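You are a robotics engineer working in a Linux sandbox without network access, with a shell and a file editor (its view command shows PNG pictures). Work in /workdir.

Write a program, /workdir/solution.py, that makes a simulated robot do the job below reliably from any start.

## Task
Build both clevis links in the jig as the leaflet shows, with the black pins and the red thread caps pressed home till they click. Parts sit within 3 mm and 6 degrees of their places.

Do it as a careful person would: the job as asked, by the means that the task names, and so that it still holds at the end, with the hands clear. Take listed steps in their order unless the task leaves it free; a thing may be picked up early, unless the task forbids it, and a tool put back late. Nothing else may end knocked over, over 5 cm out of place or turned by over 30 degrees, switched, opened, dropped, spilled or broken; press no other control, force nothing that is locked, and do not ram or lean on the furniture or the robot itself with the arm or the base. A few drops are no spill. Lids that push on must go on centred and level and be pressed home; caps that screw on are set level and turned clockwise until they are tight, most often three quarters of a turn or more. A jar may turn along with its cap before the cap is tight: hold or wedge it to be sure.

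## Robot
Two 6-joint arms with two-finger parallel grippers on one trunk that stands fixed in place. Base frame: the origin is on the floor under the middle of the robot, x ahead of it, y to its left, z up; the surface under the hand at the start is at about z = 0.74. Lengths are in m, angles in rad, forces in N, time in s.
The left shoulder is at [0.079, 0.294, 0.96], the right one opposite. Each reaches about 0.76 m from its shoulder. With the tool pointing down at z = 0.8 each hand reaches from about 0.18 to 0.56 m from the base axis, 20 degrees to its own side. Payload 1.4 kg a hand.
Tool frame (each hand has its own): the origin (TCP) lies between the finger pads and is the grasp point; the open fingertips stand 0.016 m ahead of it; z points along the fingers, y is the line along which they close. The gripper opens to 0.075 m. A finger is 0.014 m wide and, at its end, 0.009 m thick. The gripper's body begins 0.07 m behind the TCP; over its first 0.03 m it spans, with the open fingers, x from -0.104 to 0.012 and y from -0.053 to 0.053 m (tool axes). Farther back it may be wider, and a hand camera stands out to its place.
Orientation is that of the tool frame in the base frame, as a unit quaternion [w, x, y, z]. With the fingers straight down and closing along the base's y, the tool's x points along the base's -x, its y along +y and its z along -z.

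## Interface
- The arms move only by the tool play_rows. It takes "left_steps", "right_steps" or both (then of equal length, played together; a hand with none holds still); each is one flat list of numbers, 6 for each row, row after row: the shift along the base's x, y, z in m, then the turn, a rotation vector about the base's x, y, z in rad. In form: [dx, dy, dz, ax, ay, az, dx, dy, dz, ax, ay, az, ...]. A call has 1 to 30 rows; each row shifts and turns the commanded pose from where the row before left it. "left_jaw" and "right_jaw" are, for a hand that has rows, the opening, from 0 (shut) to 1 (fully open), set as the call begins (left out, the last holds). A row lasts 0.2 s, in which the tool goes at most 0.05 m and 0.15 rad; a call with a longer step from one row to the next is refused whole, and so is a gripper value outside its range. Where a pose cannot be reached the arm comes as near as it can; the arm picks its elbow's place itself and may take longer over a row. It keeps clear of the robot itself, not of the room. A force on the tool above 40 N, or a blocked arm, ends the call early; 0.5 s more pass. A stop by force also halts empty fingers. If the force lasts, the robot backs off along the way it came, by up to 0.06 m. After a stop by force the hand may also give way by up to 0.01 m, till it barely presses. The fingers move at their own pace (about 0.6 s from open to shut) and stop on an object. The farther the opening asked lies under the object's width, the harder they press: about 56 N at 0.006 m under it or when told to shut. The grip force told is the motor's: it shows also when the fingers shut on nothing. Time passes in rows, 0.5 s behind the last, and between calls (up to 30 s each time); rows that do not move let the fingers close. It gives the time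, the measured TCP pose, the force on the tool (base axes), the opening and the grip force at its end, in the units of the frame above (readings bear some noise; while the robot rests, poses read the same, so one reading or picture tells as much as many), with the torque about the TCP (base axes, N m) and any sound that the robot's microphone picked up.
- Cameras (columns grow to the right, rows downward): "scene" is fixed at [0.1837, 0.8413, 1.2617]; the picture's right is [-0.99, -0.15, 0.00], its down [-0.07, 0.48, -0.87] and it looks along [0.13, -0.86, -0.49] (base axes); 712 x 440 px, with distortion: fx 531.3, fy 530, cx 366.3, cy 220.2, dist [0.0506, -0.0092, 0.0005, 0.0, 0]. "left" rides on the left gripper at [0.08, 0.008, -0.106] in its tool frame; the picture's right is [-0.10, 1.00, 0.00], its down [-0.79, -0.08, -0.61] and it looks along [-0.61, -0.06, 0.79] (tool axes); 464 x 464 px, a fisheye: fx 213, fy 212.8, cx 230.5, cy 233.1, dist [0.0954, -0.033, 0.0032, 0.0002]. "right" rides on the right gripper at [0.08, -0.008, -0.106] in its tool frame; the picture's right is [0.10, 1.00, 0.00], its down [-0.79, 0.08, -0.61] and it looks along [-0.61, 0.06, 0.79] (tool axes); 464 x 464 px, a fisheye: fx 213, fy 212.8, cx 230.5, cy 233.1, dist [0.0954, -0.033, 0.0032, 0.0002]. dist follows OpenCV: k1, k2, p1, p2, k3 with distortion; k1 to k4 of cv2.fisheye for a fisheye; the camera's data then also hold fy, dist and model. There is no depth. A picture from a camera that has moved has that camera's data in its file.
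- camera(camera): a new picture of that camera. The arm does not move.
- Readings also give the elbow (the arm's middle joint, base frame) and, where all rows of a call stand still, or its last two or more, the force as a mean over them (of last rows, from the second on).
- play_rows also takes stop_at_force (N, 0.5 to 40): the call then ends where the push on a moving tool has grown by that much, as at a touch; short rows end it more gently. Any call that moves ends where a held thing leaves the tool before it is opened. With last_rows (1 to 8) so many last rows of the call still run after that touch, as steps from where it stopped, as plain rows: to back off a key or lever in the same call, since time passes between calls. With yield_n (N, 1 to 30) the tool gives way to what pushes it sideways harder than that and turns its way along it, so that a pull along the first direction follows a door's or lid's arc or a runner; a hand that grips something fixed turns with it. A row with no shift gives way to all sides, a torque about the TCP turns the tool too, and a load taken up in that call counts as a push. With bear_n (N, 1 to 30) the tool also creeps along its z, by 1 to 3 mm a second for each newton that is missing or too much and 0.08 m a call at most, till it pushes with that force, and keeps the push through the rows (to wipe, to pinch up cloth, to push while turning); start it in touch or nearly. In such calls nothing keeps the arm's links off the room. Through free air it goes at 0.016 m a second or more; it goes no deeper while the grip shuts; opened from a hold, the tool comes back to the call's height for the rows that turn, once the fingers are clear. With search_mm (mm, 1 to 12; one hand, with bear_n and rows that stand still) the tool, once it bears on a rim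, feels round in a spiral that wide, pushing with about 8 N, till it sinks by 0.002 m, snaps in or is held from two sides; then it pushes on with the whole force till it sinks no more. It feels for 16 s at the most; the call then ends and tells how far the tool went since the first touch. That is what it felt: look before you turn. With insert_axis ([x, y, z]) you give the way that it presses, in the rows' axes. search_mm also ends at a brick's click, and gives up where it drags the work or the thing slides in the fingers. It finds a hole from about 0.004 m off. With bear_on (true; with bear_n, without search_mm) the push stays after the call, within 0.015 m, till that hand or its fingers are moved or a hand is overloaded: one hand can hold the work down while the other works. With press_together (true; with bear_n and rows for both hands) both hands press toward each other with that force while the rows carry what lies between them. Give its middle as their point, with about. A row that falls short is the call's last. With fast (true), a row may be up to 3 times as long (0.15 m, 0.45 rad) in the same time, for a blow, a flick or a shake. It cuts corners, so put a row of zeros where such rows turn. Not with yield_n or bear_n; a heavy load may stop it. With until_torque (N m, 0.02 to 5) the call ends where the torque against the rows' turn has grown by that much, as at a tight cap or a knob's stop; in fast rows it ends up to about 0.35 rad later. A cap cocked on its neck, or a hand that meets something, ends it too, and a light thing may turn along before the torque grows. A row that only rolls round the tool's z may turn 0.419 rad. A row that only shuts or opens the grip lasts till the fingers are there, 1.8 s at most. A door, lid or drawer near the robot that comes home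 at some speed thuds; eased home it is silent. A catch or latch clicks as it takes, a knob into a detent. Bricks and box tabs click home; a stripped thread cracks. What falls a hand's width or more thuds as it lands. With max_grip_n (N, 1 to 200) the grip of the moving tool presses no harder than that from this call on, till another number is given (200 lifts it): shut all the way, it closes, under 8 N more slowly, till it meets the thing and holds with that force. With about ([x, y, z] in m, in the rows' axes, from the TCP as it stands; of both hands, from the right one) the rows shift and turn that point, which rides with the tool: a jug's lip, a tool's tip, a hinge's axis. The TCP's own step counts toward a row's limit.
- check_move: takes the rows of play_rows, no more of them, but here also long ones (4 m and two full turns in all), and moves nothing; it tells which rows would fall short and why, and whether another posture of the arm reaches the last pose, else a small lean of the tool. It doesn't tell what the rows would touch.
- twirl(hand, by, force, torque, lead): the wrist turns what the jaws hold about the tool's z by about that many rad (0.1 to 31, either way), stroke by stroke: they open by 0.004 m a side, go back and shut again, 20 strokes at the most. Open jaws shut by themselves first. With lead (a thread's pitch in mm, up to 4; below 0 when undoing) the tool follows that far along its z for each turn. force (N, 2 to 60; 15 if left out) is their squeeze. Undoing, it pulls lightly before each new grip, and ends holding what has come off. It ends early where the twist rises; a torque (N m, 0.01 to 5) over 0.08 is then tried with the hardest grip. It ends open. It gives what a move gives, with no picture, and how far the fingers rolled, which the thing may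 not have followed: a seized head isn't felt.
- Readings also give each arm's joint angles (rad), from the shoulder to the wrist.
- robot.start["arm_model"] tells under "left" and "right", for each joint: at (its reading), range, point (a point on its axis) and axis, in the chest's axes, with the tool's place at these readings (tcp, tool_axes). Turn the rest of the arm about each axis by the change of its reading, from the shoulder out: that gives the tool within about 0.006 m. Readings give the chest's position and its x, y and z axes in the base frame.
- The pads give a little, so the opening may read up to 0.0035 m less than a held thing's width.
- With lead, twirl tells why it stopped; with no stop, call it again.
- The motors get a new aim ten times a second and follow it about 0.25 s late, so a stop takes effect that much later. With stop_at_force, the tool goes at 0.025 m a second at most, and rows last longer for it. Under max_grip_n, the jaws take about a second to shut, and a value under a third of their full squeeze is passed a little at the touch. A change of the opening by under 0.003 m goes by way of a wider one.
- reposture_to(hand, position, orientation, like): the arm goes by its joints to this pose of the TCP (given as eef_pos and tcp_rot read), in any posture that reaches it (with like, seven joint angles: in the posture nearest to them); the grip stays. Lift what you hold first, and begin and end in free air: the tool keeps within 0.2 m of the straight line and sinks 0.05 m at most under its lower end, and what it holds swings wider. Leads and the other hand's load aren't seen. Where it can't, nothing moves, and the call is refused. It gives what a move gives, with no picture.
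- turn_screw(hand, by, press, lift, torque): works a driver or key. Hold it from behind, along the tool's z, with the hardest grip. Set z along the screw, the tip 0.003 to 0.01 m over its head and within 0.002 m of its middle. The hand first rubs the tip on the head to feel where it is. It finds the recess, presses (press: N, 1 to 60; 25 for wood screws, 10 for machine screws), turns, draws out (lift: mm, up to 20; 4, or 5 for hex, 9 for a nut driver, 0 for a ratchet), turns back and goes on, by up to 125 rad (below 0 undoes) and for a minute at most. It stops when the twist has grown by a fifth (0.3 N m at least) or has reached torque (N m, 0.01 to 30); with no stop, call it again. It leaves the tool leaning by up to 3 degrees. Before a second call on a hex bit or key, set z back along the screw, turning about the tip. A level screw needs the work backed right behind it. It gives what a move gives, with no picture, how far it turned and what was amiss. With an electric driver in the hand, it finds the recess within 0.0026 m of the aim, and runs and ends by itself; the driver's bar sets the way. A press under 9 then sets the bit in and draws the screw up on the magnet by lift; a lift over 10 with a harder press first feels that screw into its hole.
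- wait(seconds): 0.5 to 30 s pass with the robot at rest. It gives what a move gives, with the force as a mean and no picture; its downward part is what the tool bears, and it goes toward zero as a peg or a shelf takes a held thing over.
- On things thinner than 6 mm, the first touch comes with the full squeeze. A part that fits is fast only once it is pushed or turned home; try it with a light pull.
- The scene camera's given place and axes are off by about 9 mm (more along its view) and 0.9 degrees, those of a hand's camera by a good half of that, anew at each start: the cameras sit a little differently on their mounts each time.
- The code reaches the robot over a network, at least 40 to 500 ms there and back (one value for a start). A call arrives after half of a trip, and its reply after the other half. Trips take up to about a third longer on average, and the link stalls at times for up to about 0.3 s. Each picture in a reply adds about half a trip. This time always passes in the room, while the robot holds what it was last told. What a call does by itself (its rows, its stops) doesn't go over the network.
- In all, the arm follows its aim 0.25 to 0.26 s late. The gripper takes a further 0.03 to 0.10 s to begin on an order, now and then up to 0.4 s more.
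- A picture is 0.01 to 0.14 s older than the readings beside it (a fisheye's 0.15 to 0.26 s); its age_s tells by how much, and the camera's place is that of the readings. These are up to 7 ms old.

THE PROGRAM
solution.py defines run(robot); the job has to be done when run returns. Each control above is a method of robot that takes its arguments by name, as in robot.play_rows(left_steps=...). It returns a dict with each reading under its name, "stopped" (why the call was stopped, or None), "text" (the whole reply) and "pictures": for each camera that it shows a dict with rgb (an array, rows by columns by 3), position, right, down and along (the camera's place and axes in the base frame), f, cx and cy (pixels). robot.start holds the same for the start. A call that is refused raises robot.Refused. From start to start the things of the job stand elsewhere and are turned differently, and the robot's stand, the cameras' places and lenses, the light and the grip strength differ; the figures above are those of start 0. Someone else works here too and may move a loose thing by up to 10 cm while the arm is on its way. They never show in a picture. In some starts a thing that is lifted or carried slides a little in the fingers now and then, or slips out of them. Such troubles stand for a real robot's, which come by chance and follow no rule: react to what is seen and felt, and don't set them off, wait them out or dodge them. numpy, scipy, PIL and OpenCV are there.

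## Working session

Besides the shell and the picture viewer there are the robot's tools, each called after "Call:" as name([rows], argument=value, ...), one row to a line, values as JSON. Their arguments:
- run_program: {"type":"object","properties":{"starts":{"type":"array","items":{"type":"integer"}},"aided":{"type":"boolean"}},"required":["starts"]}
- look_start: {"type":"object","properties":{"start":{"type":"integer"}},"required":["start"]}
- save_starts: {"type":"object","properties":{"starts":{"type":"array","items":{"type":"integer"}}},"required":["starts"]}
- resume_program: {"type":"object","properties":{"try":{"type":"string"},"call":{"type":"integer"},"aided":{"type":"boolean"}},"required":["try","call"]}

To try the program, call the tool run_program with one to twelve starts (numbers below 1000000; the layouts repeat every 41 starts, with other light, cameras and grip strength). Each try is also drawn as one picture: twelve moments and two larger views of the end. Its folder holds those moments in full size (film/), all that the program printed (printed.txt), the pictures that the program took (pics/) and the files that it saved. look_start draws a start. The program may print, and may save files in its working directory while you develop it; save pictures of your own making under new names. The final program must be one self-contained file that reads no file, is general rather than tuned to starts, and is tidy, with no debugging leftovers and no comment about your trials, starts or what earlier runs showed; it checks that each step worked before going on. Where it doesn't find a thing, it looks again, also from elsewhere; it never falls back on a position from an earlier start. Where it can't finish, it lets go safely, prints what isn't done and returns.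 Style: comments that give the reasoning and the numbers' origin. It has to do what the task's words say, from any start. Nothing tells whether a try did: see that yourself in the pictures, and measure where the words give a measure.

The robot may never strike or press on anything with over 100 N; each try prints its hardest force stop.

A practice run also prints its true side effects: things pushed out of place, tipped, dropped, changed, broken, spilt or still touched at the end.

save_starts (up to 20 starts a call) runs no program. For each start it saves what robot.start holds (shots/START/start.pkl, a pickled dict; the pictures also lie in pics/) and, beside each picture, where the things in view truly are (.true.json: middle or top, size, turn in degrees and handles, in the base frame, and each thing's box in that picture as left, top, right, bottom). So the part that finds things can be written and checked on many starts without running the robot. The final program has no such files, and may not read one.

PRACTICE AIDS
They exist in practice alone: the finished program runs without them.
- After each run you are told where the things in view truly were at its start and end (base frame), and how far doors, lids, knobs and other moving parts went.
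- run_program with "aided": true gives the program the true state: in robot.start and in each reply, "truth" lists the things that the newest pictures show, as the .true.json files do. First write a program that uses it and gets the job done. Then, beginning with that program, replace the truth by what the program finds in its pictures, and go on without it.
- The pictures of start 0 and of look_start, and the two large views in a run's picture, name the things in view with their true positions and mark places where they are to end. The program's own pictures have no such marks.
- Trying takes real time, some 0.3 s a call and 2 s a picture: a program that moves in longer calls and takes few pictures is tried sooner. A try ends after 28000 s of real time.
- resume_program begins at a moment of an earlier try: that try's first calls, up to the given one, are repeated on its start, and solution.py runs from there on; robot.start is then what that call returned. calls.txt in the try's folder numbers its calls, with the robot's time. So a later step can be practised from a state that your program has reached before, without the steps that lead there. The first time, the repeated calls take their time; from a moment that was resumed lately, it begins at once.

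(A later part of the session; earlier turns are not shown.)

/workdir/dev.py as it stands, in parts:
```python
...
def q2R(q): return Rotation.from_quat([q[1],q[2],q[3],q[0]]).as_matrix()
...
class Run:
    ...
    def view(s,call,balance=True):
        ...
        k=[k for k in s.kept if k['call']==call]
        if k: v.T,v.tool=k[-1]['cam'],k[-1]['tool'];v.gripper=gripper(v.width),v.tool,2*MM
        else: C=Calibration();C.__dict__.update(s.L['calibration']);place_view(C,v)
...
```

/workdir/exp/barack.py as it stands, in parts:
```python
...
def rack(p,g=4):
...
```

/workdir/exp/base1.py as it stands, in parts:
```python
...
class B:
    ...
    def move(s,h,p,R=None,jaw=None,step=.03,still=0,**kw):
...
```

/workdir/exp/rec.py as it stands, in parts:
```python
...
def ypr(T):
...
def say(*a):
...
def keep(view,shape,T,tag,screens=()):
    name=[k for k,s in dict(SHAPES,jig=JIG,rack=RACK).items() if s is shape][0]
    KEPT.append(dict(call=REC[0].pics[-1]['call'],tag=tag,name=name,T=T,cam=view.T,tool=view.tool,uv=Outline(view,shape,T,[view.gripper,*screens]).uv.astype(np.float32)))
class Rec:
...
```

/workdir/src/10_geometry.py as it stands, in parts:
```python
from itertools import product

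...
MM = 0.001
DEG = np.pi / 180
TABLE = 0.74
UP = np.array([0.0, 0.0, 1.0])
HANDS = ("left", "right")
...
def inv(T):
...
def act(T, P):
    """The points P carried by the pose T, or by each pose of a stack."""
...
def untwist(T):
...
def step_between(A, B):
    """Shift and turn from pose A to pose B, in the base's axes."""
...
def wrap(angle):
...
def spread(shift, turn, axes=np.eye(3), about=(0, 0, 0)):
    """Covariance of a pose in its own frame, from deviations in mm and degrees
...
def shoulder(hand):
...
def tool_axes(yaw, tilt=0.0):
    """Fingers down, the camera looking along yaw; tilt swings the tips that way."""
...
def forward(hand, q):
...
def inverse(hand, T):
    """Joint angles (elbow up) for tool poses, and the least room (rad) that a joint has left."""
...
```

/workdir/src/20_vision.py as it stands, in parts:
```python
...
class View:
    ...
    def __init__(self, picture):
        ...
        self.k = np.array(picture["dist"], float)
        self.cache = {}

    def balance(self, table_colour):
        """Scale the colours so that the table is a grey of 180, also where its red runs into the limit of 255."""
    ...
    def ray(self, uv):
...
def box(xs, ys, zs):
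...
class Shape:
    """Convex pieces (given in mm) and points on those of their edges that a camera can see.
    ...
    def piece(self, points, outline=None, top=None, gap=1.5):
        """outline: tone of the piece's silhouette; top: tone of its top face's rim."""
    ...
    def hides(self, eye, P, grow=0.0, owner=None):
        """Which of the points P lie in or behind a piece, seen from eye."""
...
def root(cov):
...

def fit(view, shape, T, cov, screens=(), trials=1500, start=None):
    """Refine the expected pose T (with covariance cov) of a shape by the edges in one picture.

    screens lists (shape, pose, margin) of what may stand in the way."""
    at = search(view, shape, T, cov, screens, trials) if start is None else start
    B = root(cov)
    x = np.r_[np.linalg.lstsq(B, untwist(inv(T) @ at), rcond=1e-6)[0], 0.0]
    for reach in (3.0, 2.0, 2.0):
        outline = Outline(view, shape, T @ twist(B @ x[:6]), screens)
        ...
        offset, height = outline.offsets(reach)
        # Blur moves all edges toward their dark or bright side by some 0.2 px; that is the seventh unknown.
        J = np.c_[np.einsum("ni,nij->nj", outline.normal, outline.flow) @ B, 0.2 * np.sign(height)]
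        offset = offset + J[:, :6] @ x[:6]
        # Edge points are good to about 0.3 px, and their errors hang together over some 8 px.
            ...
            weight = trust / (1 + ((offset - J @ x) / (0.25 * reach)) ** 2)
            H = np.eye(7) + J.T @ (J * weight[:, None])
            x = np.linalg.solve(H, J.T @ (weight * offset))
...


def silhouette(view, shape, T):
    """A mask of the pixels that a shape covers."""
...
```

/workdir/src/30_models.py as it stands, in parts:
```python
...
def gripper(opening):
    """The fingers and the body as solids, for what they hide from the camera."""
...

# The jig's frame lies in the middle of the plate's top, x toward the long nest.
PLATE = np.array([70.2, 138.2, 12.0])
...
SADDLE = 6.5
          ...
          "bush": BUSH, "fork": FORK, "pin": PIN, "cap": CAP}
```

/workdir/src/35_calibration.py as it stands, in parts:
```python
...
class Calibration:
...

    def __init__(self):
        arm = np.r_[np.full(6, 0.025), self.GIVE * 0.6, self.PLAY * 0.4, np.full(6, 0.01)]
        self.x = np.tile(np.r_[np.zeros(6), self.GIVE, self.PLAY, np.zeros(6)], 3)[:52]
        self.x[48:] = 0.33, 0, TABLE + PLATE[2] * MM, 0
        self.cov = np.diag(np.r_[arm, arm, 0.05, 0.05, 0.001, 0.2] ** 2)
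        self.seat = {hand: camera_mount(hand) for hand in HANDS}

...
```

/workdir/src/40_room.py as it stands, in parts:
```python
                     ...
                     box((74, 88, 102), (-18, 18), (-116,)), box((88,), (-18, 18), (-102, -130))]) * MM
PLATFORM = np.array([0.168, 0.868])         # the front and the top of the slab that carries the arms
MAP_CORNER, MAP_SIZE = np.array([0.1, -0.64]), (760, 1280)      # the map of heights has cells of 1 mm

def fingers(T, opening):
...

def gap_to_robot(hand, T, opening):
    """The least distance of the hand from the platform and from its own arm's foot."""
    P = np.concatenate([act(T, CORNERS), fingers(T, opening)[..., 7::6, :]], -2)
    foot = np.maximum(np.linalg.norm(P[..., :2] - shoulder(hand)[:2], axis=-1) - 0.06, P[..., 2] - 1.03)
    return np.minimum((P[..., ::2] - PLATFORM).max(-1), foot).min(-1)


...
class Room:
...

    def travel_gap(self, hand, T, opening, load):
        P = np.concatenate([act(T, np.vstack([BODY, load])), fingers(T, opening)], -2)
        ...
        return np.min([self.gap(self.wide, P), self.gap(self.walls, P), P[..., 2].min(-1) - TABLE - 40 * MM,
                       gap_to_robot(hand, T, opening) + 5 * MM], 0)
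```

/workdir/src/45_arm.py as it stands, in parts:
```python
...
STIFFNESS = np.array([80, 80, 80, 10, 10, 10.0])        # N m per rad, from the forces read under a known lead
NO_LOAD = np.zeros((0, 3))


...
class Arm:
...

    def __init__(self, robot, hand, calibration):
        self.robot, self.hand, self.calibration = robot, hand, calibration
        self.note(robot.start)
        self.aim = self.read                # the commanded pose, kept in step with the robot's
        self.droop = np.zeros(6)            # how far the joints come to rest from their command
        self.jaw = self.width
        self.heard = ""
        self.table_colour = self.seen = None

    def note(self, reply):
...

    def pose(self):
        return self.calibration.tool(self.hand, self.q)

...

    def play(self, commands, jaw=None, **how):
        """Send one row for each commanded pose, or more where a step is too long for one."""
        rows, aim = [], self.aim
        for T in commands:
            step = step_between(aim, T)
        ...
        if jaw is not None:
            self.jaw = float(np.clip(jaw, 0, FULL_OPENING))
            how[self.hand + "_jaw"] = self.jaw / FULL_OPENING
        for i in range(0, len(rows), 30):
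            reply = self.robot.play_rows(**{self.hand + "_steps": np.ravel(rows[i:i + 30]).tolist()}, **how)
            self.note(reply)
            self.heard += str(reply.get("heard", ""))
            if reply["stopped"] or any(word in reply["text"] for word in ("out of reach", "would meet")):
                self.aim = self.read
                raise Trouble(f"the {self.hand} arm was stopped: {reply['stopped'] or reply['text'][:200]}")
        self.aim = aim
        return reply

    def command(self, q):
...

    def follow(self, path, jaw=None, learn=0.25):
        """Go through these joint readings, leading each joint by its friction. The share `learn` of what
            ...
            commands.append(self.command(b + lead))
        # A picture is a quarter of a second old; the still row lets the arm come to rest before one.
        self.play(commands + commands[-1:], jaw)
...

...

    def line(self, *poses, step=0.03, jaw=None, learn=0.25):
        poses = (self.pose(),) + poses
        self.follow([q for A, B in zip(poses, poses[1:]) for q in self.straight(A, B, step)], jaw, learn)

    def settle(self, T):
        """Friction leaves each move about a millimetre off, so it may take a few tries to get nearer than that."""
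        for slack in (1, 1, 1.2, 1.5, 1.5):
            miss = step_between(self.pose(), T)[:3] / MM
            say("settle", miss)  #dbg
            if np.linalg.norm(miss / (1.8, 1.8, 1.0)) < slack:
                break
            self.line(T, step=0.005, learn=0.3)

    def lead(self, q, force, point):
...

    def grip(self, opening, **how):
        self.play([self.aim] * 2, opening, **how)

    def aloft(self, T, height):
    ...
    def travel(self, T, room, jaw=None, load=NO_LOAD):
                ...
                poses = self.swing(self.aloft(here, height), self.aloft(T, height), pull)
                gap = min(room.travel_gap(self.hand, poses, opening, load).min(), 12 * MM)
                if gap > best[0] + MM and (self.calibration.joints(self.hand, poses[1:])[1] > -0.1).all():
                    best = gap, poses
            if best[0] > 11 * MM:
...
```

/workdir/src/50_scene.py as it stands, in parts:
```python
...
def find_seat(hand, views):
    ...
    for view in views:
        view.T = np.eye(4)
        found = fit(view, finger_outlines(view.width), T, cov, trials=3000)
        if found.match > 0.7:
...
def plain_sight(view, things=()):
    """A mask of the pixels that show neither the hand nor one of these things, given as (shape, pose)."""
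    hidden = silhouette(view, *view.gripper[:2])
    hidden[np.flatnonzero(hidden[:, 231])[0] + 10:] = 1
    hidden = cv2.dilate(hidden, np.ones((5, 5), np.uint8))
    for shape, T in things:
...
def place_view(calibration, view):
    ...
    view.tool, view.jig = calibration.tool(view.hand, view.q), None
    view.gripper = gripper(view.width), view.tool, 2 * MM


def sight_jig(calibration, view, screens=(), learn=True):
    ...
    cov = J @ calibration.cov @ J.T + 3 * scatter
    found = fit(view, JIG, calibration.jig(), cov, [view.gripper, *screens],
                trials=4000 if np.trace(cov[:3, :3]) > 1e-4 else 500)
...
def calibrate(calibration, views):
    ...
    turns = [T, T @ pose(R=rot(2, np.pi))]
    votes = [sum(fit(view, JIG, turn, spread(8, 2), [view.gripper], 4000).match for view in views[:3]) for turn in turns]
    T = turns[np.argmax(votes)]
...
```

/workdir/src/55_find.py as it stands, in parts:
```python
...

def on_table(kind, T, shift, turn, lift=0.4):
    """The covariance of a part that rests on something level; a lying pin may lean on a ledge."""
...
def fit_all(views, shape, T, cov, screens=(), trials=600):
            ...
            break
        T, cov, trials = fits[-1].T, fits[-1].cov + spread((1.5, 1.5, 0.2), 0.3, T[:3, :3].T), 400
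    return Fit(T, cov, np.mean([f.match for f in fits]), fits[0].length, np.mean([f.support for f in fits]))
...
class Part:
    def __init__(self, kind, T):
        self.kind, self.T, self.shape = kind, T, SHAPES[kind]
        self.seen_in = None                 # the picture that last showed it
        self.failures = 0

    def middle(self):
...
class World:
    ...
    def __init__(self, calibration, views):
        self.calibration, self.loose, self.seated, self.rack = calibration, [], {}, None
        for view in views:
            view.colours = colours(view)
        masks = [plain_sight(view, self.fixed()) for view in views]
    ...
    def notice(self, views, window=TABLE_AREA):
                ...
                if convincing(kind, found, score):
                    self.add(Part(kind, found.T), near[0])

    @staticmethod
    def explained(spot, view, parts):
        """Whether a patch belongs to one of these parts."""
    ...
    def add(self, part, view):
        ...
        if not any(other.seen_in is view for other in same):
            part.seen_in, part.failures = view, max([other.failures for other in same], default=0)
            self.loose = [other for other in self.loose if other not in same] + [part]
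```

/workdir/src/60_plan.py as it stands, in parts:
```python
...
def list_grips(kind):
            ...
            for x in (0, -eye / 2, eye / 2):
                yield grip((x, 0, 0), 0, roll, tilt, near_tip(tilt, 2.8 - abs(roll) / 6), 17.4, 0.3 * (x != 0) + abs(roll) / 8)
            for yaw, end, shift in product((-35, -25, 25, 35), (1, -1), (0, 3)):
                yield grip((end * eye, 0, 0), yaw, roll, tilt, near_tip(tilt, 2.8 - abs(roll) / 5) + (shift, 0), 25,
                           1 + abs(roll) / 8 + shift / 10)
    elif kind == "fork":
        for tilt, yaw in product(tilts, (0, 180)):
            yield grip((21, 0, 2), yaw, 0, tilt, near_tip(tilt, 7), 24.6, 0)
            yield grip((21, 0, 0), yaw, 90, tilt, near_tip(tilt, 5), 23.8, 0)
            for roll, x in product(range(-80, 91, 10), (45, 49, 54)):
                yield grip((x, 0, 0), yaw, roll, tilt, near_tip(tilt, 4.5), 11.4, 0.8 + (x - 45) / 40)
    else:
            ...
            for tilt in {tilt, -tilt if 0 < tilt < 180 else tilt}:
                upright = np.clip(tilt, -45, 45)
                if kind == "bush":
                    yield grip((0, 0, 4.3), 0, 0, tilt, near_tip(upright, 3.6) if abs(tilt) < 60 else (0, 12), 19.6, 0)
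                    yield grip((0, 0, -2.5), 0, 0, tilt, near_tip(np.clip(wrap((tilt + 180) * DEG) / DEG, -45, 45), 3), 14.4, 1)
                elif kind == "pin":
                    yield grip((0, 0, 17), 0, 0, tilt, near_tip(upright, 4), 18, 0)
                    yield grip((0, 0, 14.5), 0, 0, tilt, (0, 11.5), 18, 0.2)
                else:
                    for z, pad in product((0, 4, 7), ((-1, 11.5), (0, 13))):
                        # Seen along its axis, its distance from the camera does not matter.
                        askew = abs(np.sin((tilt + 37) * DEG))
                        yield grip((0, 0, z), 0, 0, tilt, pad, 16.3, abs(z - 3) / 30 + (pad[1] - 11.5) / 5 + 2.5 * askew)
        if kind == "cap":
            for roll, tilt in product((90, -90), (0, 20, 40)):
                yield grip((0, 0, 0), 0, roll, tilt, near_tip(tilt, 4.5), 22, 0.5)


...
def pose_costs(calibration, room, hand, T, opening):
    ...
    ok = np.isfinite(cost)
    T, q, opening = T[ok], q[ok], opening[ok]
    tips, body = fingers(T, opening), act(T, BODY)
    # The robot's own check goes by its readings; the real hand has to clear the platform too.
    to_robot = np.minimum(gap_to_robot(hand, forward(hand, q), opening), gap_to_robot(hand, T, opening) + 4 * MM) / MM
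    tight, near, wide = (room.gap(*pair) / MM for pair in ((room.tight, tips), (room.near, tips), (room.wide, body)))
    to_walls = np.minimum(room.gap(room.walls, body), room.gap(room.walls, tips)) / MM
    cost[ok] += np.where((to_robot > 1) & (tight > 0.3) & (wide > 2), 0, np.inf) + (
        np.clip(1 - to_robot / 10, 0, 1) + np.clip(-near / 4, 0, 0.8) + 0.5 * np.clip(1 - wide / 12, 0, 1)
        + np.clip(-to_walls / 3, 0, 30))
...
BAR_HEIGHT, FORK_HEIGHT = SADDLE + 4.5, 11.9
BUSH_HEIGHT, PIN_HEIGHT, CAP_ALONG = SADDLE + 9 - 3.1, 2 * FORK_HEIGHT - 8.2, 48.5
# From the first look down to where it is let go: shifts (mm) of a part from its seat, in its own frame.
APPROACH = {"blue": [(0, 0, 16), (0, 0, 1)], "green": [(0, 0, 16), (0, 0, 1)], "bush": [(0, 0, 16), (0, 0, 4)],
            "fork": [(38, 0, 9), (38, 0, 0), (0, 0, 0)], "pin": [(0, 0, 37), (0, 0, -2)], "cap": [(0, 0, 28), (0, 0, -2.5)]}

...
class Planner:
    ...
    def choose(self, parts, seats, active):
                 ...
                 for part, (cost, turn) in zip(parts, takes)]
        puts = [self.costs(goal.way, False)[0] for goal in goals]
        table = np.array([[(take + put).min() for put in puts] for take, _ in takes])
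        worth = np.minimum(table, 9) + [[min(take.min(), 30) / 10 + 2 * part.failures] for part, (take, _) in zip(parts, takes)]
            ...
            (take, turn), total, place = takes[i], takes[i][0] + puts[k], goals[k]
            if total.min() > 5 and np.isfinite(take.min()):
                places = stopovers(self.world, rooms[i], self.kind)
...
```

```bash
cd /workdir; export OMP_NUM_THREADS=1; cat > exp/t32.py <<'E'
exec(open('/workdir/dev.py').read());exec(open('exp/rec.py').read().split('REC=')[0])
import re
for st in (3,4,7,8,12,20):
    R=Run(14,st);C=Calibration();C.__dict__.update(R.L['calibration'])
    for call,tag,k,text in R.L['texts']:
        if 'would meet' in text or 'out of reach' in text:
            h='left' if 'left_steps' in k else 'right';g=lambda n:np.array(eval(re.search(h+'_'+n+r': (\[.*\])',text).group(1)))
            T=pose(g('eef_pos'),q2R(g('tcp_rot')));q=inverse(h,T)[0]
            extra=[l for l in text.split('\n') if 'would meet' in l or 'out of reach' in l]
            print(st,call,h,T[:3,3],ypr(T),q,'gap %.1f'%(gap_to_robot(h,T,np.array(.02))*1000),'true %.1f'%(gap_to_robot(h,C.tool(h,q),np.array(.02))*1000),len(k[h+'_steps'])//6,extra[0][:230])
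E
python3 exp/t32.py | head -30; cat exp/e12.py | head -40; cat exp/t22.py
```

```text
12 76 left [ 0.19 -0.1   0.85] -60/2/-2 [1.25 0.87 1.09 1.21 1.6  0.21] gap 7.7 true 3.5 21 left hand out of reach, approached as far as the arm can: row 20 (row 20: the arm would meet the robot's body; short by 0.02 m and 0.0 rad)
12 209 right [ 0.18 -0.13  0.78] 39/1/-23 [0.85 0.64 2.04 0.86 1.5  0.14] gap 5.8 true 11.6 4 right hand out of reach, approached as far as the arm can: row 3 (row 3: the arm would meet the robot's body; short by 0.01 m and 0.0 rad)
def run(robot):
    robot=Rec(robot);job=Job(robot);job.look_round();arm=job.arms[job.active];C=job.calibration;rng=np.random.default_rng(int(C.x[48]*1e5));out=[]
    for yaw,tilt in((0,0),(70*MIRROR[arm.hand]*-1*rng.choice([1,-1]),25)):
      T0=pose(C.jig()[:3,3]+(0.02,0,.045),tool_axes(yaw*DEG,tilt*DEG));arm.travel(T0,job.room(),0.02);sight_jig(C,arm.look())
      for name,amps,hold in(('E',[3,3,-3,-3,-1.5],1),('F',[-3,-3,-1.5],1),('G',[-5,-5,-3,-1.5],1),('H',[3,-3,3,-3],1),('I',[-3,-3],1),('J',[-4,-4,-3,-2,-1.5,-1,-.5],1)):
        for i in range(6):
            T=pose(rng.normal(size=3)*.002)@T0;q=arm.joints(T);d0=arm.droop.copy();q0=arm.q
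            if amps is None: arm.line(T,step=.006,learn=0)
            else:
                sg=np.array([1,1,1,-1,1,1.]);cm=[arm.command(q+sg*a*DEAD_BAND) for k,a in enumerate(amps) for _ in range(hold)]+[arm.command(q)]*2
                arm.play(cm)
            v=arm.look();f=sight_jig(C,v,learn=False)
            true=C.jig()@inv(f.T)@v.tool
            out.append(dict(name=name,tilt=tilt,q=q,q0=q0,got=arm.q,droop=d0,T=T,read=arm.pose(),true=true,match=f.match))
    pickle.dump(out,open('out.pkl','wb'));dump(job)
import time;t0=time.time()
exec(open('/workdir/dev.py').read());print('load',time.time()-t0,{k:len(g.G) for k,g in GRIPS.items()})
def ypr(T):
    R=T[:3,:3];y=R[:,1];yaw=np.arctan2(-y[0],y[1]);M=rot(2,-yaw)@R;roll=np.arctan2(M[2,1],M[1,1]);M=rot(0,-roll)@M
    return '%d/%d/%d'%tuple(np.round(np.degrees([yaw,roll,np.arctan2(M[0,2],-M[2,2])])))
def dry(W,verbose=3.6):
    active='left';out=[];tot=0
    for kind in ('blue','green','bush','fork','pin','cap'):
        seats=[(kind,kind,0)] if kind in NESTS else [(kind,n,e) for n in NESTS for e in(1,-1)]
        for it in range(12):
            parts=[p for p in W.loose if p.kind==kind]
            if not seats or not parts: break
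            m=Planner(W,kind).choose(parts,seats,active)
            if m is None: out.append(f'{kind} FAIL {[p.T[:3,3].round(2).tolist() for p in parts]} {seats}');break
            active=m.hand;g=Grips([(m.G,m.width,0)]);c,t=grip_costs(W.calibration,W.room(m.part),m.hand,kind,m.place.way,g,False);T=m.place.way[-1]@TURNS[kind][t[0]]@m.G;tot+=1
            if m.cost>verbose: out.append(f'{kind}{m.goal.seat[1][0]}{m.goal.seat[2]:+d} {m.hand[0]} {m.cost:.1f} w{m.width*1e3:.0f} {m.part.T[0,3]:.2f},{m.part.T[1,3]:.2f} {ypr(m.part.T@m.G)}>{ypr(T)}'+('' if m.place.seat else ' via %.2f,%.2f,%.3f'%tuple(m.place.way[-1][:3,3])))
            if m.place.seat: W.loose.remove(m.part);m.part.T=seat_pose(*m.place.seat);W.seated[m.place.seat]=m.part;seats.remove(m.place.seat)
            else: m.part.T=m.place.way[-1]
    return tot,out
if __name__=='__main__':
  WW=pickle.load(open('/workdir/exp/worlds.pkl','rb'))
  for st in map(int,sys.argv[1:]):
    W=WW[st];t0=time.time();n,out=dry(W);print(st,'jig',W.calibration.x[48:50],n,'moves %.0fs'%(time.time()-t0));print(*['    '+o for o in out],sep='\n')
```

```bash
cd /workdir; cp -r src src_014
python3 - <<'E'
import re
def sub(f,a,b,n=1):
    s=open(f).read();assert s.count(a)>=1,(f,a);
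    if n==1: assert s.count(a)==1,(f,a,s.count(a))
    open(f,'w').write(s.replace(a,b))
f='src/20_vision.py'
sub(f,'''def fit(view, shape, T, cov, screens=(), trials=1500, start=None):
    """Refine the expected pose T (with covariance cov) of a shape by the edges in one picture.

    screens lists (shape, pose, margin) of what may stand in the way."""
    at = search(view, shape, T, cov, screens, trials) if start is None else start
    B = root(cov)
    x = np.r_[np.linalg.lstsq(B, untwist(inv(T) @ at), rcond=1e-6)[0], 0.0]
''','''def fit(view, shape, T, cov, screens=(), trials=1500):
    """Refine the expected pose T (with covariance cov) of a shape by the edges in one picture.

    screens lists (shape, pose, margin) of what may stand in the way, besides the robot itself."""
    screens, B = [*view.screens, *screens], root(cov)
    at = search(view, shape, T, cov, screens, trials)
    x = np.r_[np.linalg.lstsq(B, untwist(inv(T) @ at), rcond=1e-6)[0], 0, 0]
''')
sub(f,'''        # Blur moves all edges toward their dark or bright side by some 0.2 px; that is the seventh unknown.
        J = np.c_[np.einsum("ni,nij->nj", outline.normal, outline.flow) @ B, 0.2 * np.sign(height)]
''','''        # Two more unknowns keep the shape's size from being taken for its distance: blur moves all edges
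        # toward their dark or bright side by some 0.2 px, and the model's size is good to about 0.25 mm.
        flow = np.einsum("ni,nij->nj", outline.normal, outline.flow)
        growth = (flow[:, :3] * outline.P).sum(1) / np.linalg.norm(shape.marks[:, :3], axis=1).max()
        J = np.c_[flow @ B, 0.2 * np.sign(height), 0.25 * MM * growth]
''')
sub(f,'np.eye(7) + J.T','np.eye(8) + J.T')
sub(f,'''        self.cache = {}

    def balance''','''        self.cache, self.screens = {}, []

    def balance''')
f='src/30_models.py'
sub(f,'''# The jig's frame lies''','''# The slab that carries the arms; from behind its front edge a camera cannot see the table's near end.
SLAB = Shape().piece(box((-200, 162), (-420, 420), (800, 867)))

# The jig's frame lies''')
f='src/40_room.py'
sub(f,'''PLATFORM = np.array([0.168, 0.868])         # the front and the top of the slab that carries the arms
''','''SLAB_EDGE = np.array([0.165, 0.868])        # its front and its top, as that check has them
''')
sub(f,'''def gap_to_robot(hand, T, opening):
    """The least distance of the hand from the platform and from its own arm's foot."""
    P = np.concatenate([act(T, CORNERS), fingers(T, opening)[..., 7::6, :]], -2)
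    foot = np.maximum(np.linalg.norm(P[..., :2] - shoulder(hand)[:2], axis=-1) - 0.06, P[..., 2] - 1.03)
    return np.minimum((P[..., ::2] - PLATFORM).max(-1), foot).min(-1)
''','''def gap_to_robot(hand, T, q, opening):
    """The least distance of the hand from the slab and from its own arm's foot: both where it truly
    is (T), and where the robot's own check takes it to be by the joint readings q."""
    P = np.concatenate([points for at in (T, forward(hand, q))
                        for points in (act(at, CORNERS), fingers(at, opening)[..., 7::6, :])], -2)
    foot = np.maximum(np.linalg.norm(P[..., :2] - shoulder(hand)[:2], axis=-1) - 0.06, P[..., 2] - 1.03)
    return np.minimum((P[..., ::2] - SLAB_EDGE).max(-1), foot).min(-1)
''')
sub(f,'def travel_gap(self, hand, T, opening, load):','def travel_gap(self, hand, T, q, opening, load):')
sub(f,'gap_to_robot(hand, T, opening) + 5 * MM], 0)','gap_to_robot(hand, T, q, opening)], 0)')
f='src/45_arm.py'
sub(f,'''NO_LOAD = np.zeros((0, 3))
''','''# Shaking the joints, ever less, leaves them in the middle of that band and halves the miss to 0.6 mm.
# The wrist is shaken against the shoulder and the elbow, so that the fingertips hardly move.
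SHAKE = np.outer(np.r_[np.linspace(2.2, 0.7, 8) * np.tile((1, -1), 4), 0], DEAD_BAND * (1, 1, 1, -1, 1, 1))
NO_LOAD = np.zeros((0, 3))
''')
sub(f,'''    def __init__(self, robot, hand, calibration):
        self.robot, self.hand, self.calibration = robot, hand, calibration
''','''    def __init__(self, robot, hand, calibration, sounds):
        self.robot, self.hand, self.calibration, self.sounds = robot, hand, calibration, sounds
''')
sub(f,'''        self.jaw = self.width
        self.heard = ""
        self.table_colour = self.seen = None
''','''        self.table_colour = None
''')
sub(f,'''            self.jaw = float(np.clip(jaw, 0, FULL_OPENING))
            how[self.hand + "_jaw"] = self.jaw / FULL_OPENING
''','''            how[self.hand + "_jaw"] = float(np.clip(jaw / FULL_OPENING, 0, 1))
''')
sub(f,'''    def play(self, commands, jaw=None, **how):''','''    def play(self, commands, jaw=None):''')
sub(f,'''        rows, aim = [], self.aim
''','''        rows, aim, how = [], self.aim, {}
''')
sub(f,'''            self.heard += str(reply.get("heard", ""))
            if reply''','''            self.listen(reply)
            if reply''')
sub(f,'''        self.aim = aim
        return reply
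''','''        self.aim = aim
''')
sub(f,'''    def pose(self):
''','''    def listen(self, reply):
        self.sounds += re.findall("snap|click|pop", str(reply.get("heard", "")))

    def pose(self):
''')
sub(f,'def follow(self, path, jaw=None, learn=0.25):','def follow(self, path, jaw=None, learn=0.25, shake=False):')
sub(f,'''        # A picture is a quarter''','''        commands += [self.command(path[-1] + by) for by in SHAKE if shake]
        # A picture is a quarter''')
sub(f,'''    def line(self, *poses, step=0.03, jaw=None, learn=0.25):
        poses = (self.pose(),) + poses
        self.follow([q for A, B in zip(poses, poses[1:]) for q in self.straight(A, B, step)], jaw, learn)

    def settle(self, T):
        """Friction leaves each move about a millimetre off, so it may take a few tries to get nearer than that."""
        for slack in (1, 1, 1.2, 1.5, 1.5):
            miss = step_between(self.pose(), T)[:3] / MM
            say("settle", miss)  #dbg
            if np.linalg.norm(miss / (1.8, 1.8, 1.0)) < slack:
                break
            self.line(T, step=0.005, learn=0.3)
''','''    def line(self, *poses, step=0.03, **how):
        poses = (self.pose(),) + poses
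        self.follow([q for A, B in zip(poses, poses[1:]) for q in self.straight(A, B, step)], **how)

    def settle(self, T, tolerance):
        """Come to rest at T within these tolerances (mm); tells whether that worked."""
        for slack in (1, 1, 1.3, 1.8):
            miss = step_between(self.pose(), T)[:3] / MM
            say("settle", miss)  #dbg
            if np.linalg.norm(miss / tolerance) < slack:
                return True
            self.line(T, step=0.006, learn=0.5, shake=True)
        return np.linalg.norm(step_between(self.pose(), T)[:3] / MM / tolerance) < 3
''')
sub(f,'''    def grip(self, opening, **how):
        self.play([self.aim] * 2, opening, **how)
''','''    def grip(self, opening):
        self.play([self.aim] * 2, opening)
''')
sub(f,'''                gap = min(room.travel_gap(self.hand, poses, opening, load).min(), 12 * MM)
                if gap > best[0] + MM and (self.calibration.joints(self.hand, poses[1:])[1] > -0.1).all():
''','''                q, slack = self.calibration.joints(self.hand, poses)
                gap = min(room.travel_gap(self.hand, poses, q, opening, load).min(), 12 * MM)
                if gap > best[0] + MM and (slack[1:] > -0.1).all():
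''')
sub(f,'''        self.heard += str(reply.get("heard", ""))
        self.seen = view = View''','''        self.listen(reply)
        view = View''')
sub('src/10_geometry.py','from itertools import product','import re\nfrom itertools import product')
f='src/50_scene.py'
sub(f,'''    hidden = silhouette(view, *view.gripper[:2])
    hidden[np.flatnonzero(hidden[:, 231])[0] + 10:] = 1
    hidden = cv2.dilate''','''    hidden = silhouette(view, gripper(view.width), view.tool)
    hidden[np.flatnonzero(hidden[:, 231])[0] + 10:] = 1
    coarse = np.dstack(np.indices(hidden.shape)[::-1])[2::4, 2::4]
    behind = SLAB.hides(view.T[:3, 3], view.T[:3, 3] + view.ray(coarse.reshape(-1, 2)), 3 * MM)
    hidden |= cv2.resize(np.uint8(behind).reshape(coarse.shape[:2]), hidden.shape[::-1])
    hidden = cv2.dilate''')
sub(f,'show neither the hand nor','show neither the robot nor')
sub(f,'    view.gripper = gripper(view.width), view.tool, 2 * MM\n','    view.screens = [(gripper(view.width + 2 * MM), view.tool, MM), (SLAB, np.eye(4), 3 * MM)]\n')
sub(f,'cov, [view.gripper, *screens],','cov, screens,')
sub(f,'spread(8, 2), [view.gripper], 4000)','spread(8, 2), trials=4000)')
sub(f,'        view.T = np.eye(4)\n','        view.T, view.screens = np.eye(4), []\n')
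E
grep -n "gripper" src/*.py | grep -v "^src/30" | cut -c1-170; grep -h -o "heard[^]]*" runs/014_start*/log.txt | sort | uniq -c | sort -rn | head
```

```text
src/45_arm.py:33:        self.width = reply[self.hand + "_gripper_width"]
src/50_scene.py:33:    hidden = silhouette(view, gripper(view.width), view.tool)
src/50_scene.py:83:    view.screens = [(gripper(view.width + 2 * MM), view.tool, MM), (SLAB, np.eye(4), 3 * MM)]
src/55_find.py:93:        fits.append(fit(view, shape, T, cov, [view.gripper, *screens], trials))
src/70_skills.py:30:        screens, wide = [(gripper(view.width + 2 * MM), view.tool, 0)], self.scatter((3, 0.5, 3), (3, 7, 3))
src/70_skills.py:168:            others = [view.gripper] + [screen for seat, screen in screens.items() if seat != base]
src/70_skills.py:241:        found = fit(self.view, self.part.shape, self.target, free, [self.view.gripper] + others)
     13 heard: snap'
```

```bash
cd /workdir; cat > exp/sub.py <<'E'
def sub(f,a,b,n=1):
    f='/workdir/'+f;s=open(f).read();assert s.count(a)>=1,(f,a)
    if n==1: assert s.count(a)==1,(f,a,s.count(a))
    open(f,'w').write(s.replace(a,b))
E
python3 - <<'E'
exec(open('exp/sub.py').read())
f='src/55_find.py'
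sub(f,'[view.gripper, *screens], trials','screens, trials')
sub(f,'''def on_table(kind, T, shift, turn, lift=0.4):''','''def on_table(kind, T, shift, turn, lift=0.1):''')
sub(f,'spread((1.5, 1.5, 0.2), 0.3, T[:3, :3].T), 400','spread((1.5, 1.5, 0), 0.3, T[:3, :3].T), 400')
sub(f,'''        self.seen_in = None                 # the picture that last showed it
''','''        self.seen_in = None                 # the picture that last showed it
        self.way_out = np.zeros(3)          # if it is stuck halfway in its seat, the shift that frees it
''')
sub(f,'''        self.calibration, self.loose, self.seated, self.rack = calibration, [], {}, None
''','''        self.calibration, self.loose, self.seated, self.rack = calibration, [], {}, None
        self.hints = {kind: [] for kind in SHAPES}      # (weight, point): where a missing part may be
''')
sub(f,'''                    self.add(Part(kind, found.T), near[0])
''','''                    self.add(Part(kind, found.T), near[0])
                elif len(views) > 1:
                    self.hints[kind].append((score + found.match, spot[:3, 3]))
''')
sub(f,'''            part.seen_in, part.failures = view, max([other.failures for other in same], default=0)
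''','''            part.seen_in, part.failures = view, max([other.failures for other in same], default=0)
            part.way_out = same[0].way_out if same else part.way_out
''')
f='src/60_plan.py'
sub(f,'''near_tip(tilt, 2.8 - abs(roll) / 6), 17.4,''','''near_tip(tilt, 3.4 - abs(roll) / 6), 17.5,''')
sub(f,'''near_tip(tilt, 2.8 - abs(roll) / 5) + (shift, 0), 25,
                           1 + abs''','''near_tip(tilt, 3.4 - abs(roll) / 5) + (shift, 0), 25.2,
                           1.5 + abs''')
sub(f,'''near_tip(tilt, 7), 24.6, 0)
''','''near_tip(tilt, 7), 24.5, 0)
            yield grip((22.65, 0, 0), yaw + 90, 0, tilt, near_tip(tilt, 7), 69.8, 1)
''')
sub(f,'near_tip(tilt, 4.5), 11.4, 0.8 +','near_tip(tilt, 5), 11.5, 0.8 +')
sub(f,'''                upright = np.clip(tilt, -45, 45)
                if kind == "bush":
                    yield grip((0, 0, 4.3), 0, 0, tilt, near_tip(upright, 3.6) if abs(tilt) < 60 else (0, 12), 19.6, 0)
                    yield grip((0, 0, -2.5), 0, 0, tilt, near_tip(np.clip(wrap((tilt + 180) * DEG) / DEG, -45, 45), 3), 14.4, 1)
                elif kind == "pin":
                    yield grip((0, 0, 17), 0, 0, tilt, near_tip(upright, 4), 18, 0)
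                    yield grip((0, 0, 14.5), 0, 0, tilt, (0, 11.5), 18, 0.2)
                else:
                    for z, pad in product((0, 4, 7), ((-1, 11.5), (0, 13))):
                        # Seen along its axis, its distance from the camera does not matter.
                        askew = abs(np.sin((tilt + 37) * DEG))
                        yield grip((0, 0, z), 0, 0, tilt, pad, 16.3, abs(z - 3) / 30 + (pad[1] - 11.5) / 5 + 2.5 * askew)
        if kind == "cap":
            for roll, tilt in product((90, -90), (0, 20, 40)):
                yield grip((0, 0, 0), 0, roll, tilt, near_tip(tilt, 4.5), 22, 0.5)
''','''                if kind == "bush":
                    # The nearer the fingertips it is held, the deeper it can be led into the bar.
                    yield grip((0, 0, 4.8), 0, 0, tilt, near_tip(tilt, 4.2) if abs(tilt) <= 20 else (0, 11.8), 20, 0)
                    yield grip((0, 0, -3), 0, 0, tilt, near_tip(np.clip(wrap((tilt + 180) * DEG) / DEG, -45, 45), 3), 14.8, 1)
                elif kind == "pin":
                    yield grip((0, 0, 16.5 if abs(tilt) <= 60 else 14.5), 0, 0, tilt, (0, 11.5), 17.4, 0)
                else:
                    for z, pad in product((0, 4, 7), ((-1, 11.5), (0, 13))):
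                        # Seen along its axis, its distance from the camera does not matter.
                        askew = abs(np.sin((tilt + 35) * DEG))
                        yield grip((0, 0, z), 0, 0, tilt, pad, 16.5, abs(z - 3) / 30 + (pad[1] - 11.5) / 3 + 1.5 * askew)
        if kind == "cap":
            for roll, tilt in product((90, -90), (0, 20, 40)):
                yield grip((0, 0, 0), 0, roll, tilt, near_tip(tilt, 4.5), 21.7, 0.5)
''')
sub(f,'''    T, q, opening = T[ok], q[ok], opening[ok]
''','''    T, q, opening = T[ok], q[ok], (opening + np.zeros(len(T)))[ok]
''')
sub(f,'''    # The robot's own check goes by its readings; the real hand has to clear the platform too.
    to_robot = np.minimum(gap_to_robot(hand, forward(hand, q), opening), gap_to_robot(hand, T, opening) + 4 * MM) / MM
''','''    to_robot = gap_to_robot(hand, T, q, opening) / MM
''')
sub(f,'(to_robot > 1) &','(to_robot > 3) &')
sub(f,'np.clip(1 - to_robot / 10, 0, 1)','np.clip(1.5 - to_robot / 8, 0, 1.5)')
sub(f,'''BUSH_HEIGHT, PIN_HEIGHT, CAP_ALONG = SADDLE + 9 - 3.1, 2 * FORK_HEIGHT - 8.2, 48.5''','''BUSH_HEIGHT, PIN_HEIGHT, CAP_ALONG = SADDLE + 9 - 4.1, 2 * FORK_HEIGHT - 8.2, 48.5''')
sub(f,'''"bush": [(0, 0, 16), (0, 0, 4)],
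            "fork": [(38, 0, 9), (38, 0, 0), (0, 0, 0)], "pin": [(0, 0, 37), (0, 0, -2)], "cap": [(0, 0, 28), (0, 0, -2.5)]}''','''"bush": [(0, 0, 16), (0, 0, 6)],
            "fork": [(43, 0, 9), (43, 0, 0)], "pin": [(0, 0, 37), (0, 0, 2)], "cap": [(0, 0, 28), (0, 0, -2.5)]}''')
sub(f,'''        puts = [self.costs(goal.way, False)[0] for goal in goals]
''','''        # A bush has only its thin flange to be held by; from a hand that leans far it is better gripped afresh.
        steep = (self.kind == "bush") * np.maximum(np.arccos(np.clip(-self.grips.G[:, 2, 2], -1, 1)) / DEG - 25, 0) / 2
        puts = [self.costs(goal.way, False)[0] + np.minimum(steep, 6) for goal in goals]
''')
sub(f,'''            if total.min() > 5 and''','''            if total.min() > 4.5 and''')
sub('dev.py','v.gripper=gripper(v.width),v.tool,2*MM','v.screens=[(gripper(v.width+2*MM),v.tool,MM),(SLAB,np.eye(4),3*MM)]')
sub('exp/rec.py','[view.gripper,*screens]','[*view.screens,*screens]')
E
cat > src/65_look.py <<'E'


# ---------------------------------------------------------------- looking for things with either hand

SEARCH_POINTS = np.array([(x, y, TABLE) for y in (-0.38, -0.22, -0.07, 0.07, 0.22, 0.38) for x in (0.27, 0.44, 0.62)])


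class Station:
    """Both arms, and what they have seen and heard."""

    def __init__(self, robot):
        self.calibration, self.sounds, self.world = Calibration(), [], None
        self.arms = {hand: Arm(robot, hand, self.calibration, self.sounds) for hand in HANDS}
        # The hand that starts farther from the middle is the first to make room.
        self.active = max(HANDS, key=lambda hand: abs(self.arms[hand].read[1, 3]))

    def room(self):
        if self.world:
            return self.world.room()
        # Until the table has been seen, the hands keep high over it and away from its far end and sides.
        walls = np.zeros(MAP_SIZE, np.float32)
        walls[470:] = walls[:, :200] = walls[:, -200:] = 2
        return Room([(Shape().piece(box((100, 700), (-600, 600), (740, 800))), np.eye(4))], walls)

    def park(self):
        self.arms[self.active].travel(own_side(self.active, *PARKING), self.room())

    def use(self, hand):
        """The hands cannot come within 0.2 m of each other, so one waits aside while the other works."""
        if self.active != hand:
            self.park()
        self.active = hand
        return self.arms[hand]

    def best_of(self, T, dislike, opening, room):
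        """The hand and the index of the best of these ways (rows of tool poses); None if none can be had."""
        costs = {hand: dislike + 0.8 * (hand != self.active) + pose_costs(
            self.calibration, room, hand, T.reshape(-1, 4, 4), opening).reshape(len(T), -1).max(1) for hand in HANDS}
        hand = min(HANDS, key=lambda hand: costs[hand].min())
        return (hand, costs[hand].argmin()) if np.isfinite(costs[hand].min()) else None

    def survey(self, shift):
        views = []
        for hand in sorted(HANDS, key=lambda hand: hand == self.active):
            arm, own = self.use(hand), []
            for *place, opening in SURVEY:
                arm.travel(pose(shift) @ own_side(hand, *place), self.room(), opening)
                own.append(arm.look())
            if arm.table_colour is None:
                arm.table_colour = table_colour(own)
                for view in own:
                    view.balance(arm.table_colour)
            views += own
        return views

    def look_round(self):
        """Find the jig, calibrate the arms on it and note the loose parts."""
        views = []
        for shift in ((0, 0, 0), (0.02, 0, 0.04)):
            views += self.survey(shift)
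            self.calibration.forget()
            if calibrate(self.calibration, views):
                self.world = World(self.calibration, views)
                self.world.notice(views)
                say("found", [part.kind for part in self.world.loose])  #dbg
                return
        raise Trouble("the jig was not found")

    def view_of(self, point, yaw):
        """A picture of a spot from 0.2 m off, about along yaw; None if no hand gets there."""
        options = list(product(np.arange(-90, 91, 15) * DEG, np.arange(-20, 51, 10) * DEG, (0.09, 0.13), (0, 0.04)))
        T = np.array([pose(point + up * UP, tool_axes(turn, tilt)) @ pose((0.02, 0, -back))
                      for turn, tilt, back, up in options])
        room, eye = self.room(), act(T, [(0.08, 0, -0.106)])[:, 0]
        dislike = np.array([abs(turn - yaw) + 2 * abs(tilt + 0.1) + 5 * back + 5 * up for turn, tilt, back, up in options])
        dislike[(room.gap(room.wide, fingers(T, 0.02)) < 0.015) | (eye[:, 0] < SLAB_EDGE[0])] = np.inf
        best = self.best_of(T, dislike, 0.02, room)
        if best:
            arm = self.use(best[0])
            arm.travel(T[best[1]], room, 0.02)
            return arm.look()

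    def search(self, kind, spots):
        """Look at these (point, yaw) in turn, until one more part of this kind is known."""
        count = len(self.world.parts(kind))
        for point, yaw in spots:
            view = self.view_of(np.r_[point[:2], TABLE], yaw)
            if view:
                self.world.notice([view], around(point, 0.15))
                say("search", kind, np.array(point), view.hand, [part.kind for part in self.world.loose])  #dbg
            if len(self.world.parts(kind)) > count:
                return True
            count = len(self.world.parts(kind))
        return False

    def find_again(self, part, point):
        """Forget where a part was thought to lie, and look for it round a point."""
        world = self.world
        world.loose = [other for other in world.loose if other is not part]
        known = world.parts(part.kind)
        if not self.search(part.kind, [(point, yaw) for yaw in (0, 1, -1)]):
            world.hints[part.kind].append((9, point))
        for other in world.parts(part.kind):
            if other not in known:
                other.failures = part.failures + 1

    def search_table(self, kind, yaw):
        """Look for a missing part: first at the likely spots, then all over the table."""
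        hints = [point for _, point in sorted(self.world.hints[kind], key=lambda hint: -hint[0])[:4]]
        self.world.hints[kind] = []
        if kind == "cap" and self.world.rack is not None:
            hints.append(self.world.rack[:3, 3])
        # The grid is gone through from the side of the best hint, so that the hands change over only once.
        side = 1 if hints and hints[0][1] > 0 else -1
        return self.search(kind, [(point, yaw) for point in hints + list(SEARCH_POINTS[::-side])])
E
python3 - <<'E'
exec(open('/workdir/exp/sub.py').read())
sub('src/35_calibration.py','''    def __init__(self):
        arm''','''    def __init__(self):
        self.forget()

    def forget(self):
        arm''')
E
export OMP_NUM_THREADS=1; (python3 exp/t22.py 3 4 7 8 11 12 > /tmp/a.txt 2>&1 & python3 exp/t22.py 14 16 19 20 27 28 > /tmp/b.txt 2>&1; wait); cat /tmp/a.txt /tmp/b.txt | cut -c1-130
```

```text
load 3.3080317974090576 {'blue': 494, 'green': 487, 'bush': 48, 'fork': 726, 'pin': 34, 'cap': 210}
3 jig [0.39 0.05] 19 moves 13s
    capg+1 l 3.7 w16 0.49,-0.17 -1/0/52>-90/0/52
4 jig [0.39 0.05] 20 moves 28s
    bushb-1 r 4.7 w20 0.72,-0.31 30/0/50>50/0/50 via 0.42,-0.14,0.745
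    capb+1 l 3.8 w16 0.50,-0.12 12/0/52>-90/0/52
    capg+1 r 8.0 w22 0.51,-0.20 101/0/0>30/0/0 via 0.42,-0.14,0.748
7 jig [ 0.36 -0.01] 20 moves 38s
    capg+1 r 7.6 w22 0.49,-0.23 90/0/0>-90/0/0 via 0.38,-0.22,0.748
    capb+1 r 7.8 w22 0.49,-0.31 90/0/0>150/0/-10 via 0.48,0.04,0.748
8 jig [0.29 0.09] 18 moves 9s

11 jig [0.23 0.05] 16 moves 46s
    greeng+0 r 6.6 w25 0.48,0.10 108/7/50>116/7/50
    cap FAIL [[0.38, -0.21, 0.76], [0.38, -0.17, 0.76]] [('cap', 'green', 1), ('cap', 'green', -1)]
12 jig [ 0.3  -0.05] 21 moves 45s
    ping-1 r 5.4 w17 0.51,-0.35 4/0/-1>60/0/8 via 0.43,-0.01,0.748
    capb+1 r 7.6 w22 0.41,-0.35 -90/0/0>90/0/0 via 0.42,0.00,0.748
    capg+1 r 7.6 w22 0.41,-0.27 -90/0/0>90/0/0 via 0.42,0.00,0.748
load 3.314276933670044 {'blue': 494, 'green': 487, 'bush': 48, 'fork': 726, 'pin': 34, 'cap': 210}
14 jig [0.24 0.05] 16 moves 26s
    fork FAIL [[0.19, 0.31, 0.75]] [('fork', 'green', -1)]
    cap FAIL [[0.38, -0.25, 0.76]] [('cap', 'green', 1)]
16 jig [ 0.35 -0.  ] 18 moves 27s
    bushb+1 l 4.5 w20 0.61,0.03 -150/0/-30>50/0/-30
    capg+1 r 7.9 w22 0.50,-0.26 88/0/0>-90/0/0 via 0.38,-0.22,0.748
19 jig [ 0.39 -0.  ] 20 moves 42s
    capg+1 r 7.6 w22 0.54,-0.24 65/0/0>-90/0/0 via 0.38,-0.22,0.748
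    capb+1 r 7.8 w22 0.51,-0.32 66/0/0>-30/0/0 via 0.38,-0.22,0.748
20 jig [0.39 0.05] 19 moves 12s
    greeng+0 l 4.0 w25 0.63,0.01 -65/6/38>-66/7/38
27 jig [0.25 0.1 ] 18 moves 10s
    capg+1 l 4.2 w16 0.40,-0.09 -2/0/12>-89/-10/12
28 jig [0.35 0.15] 18 moves 9s
```

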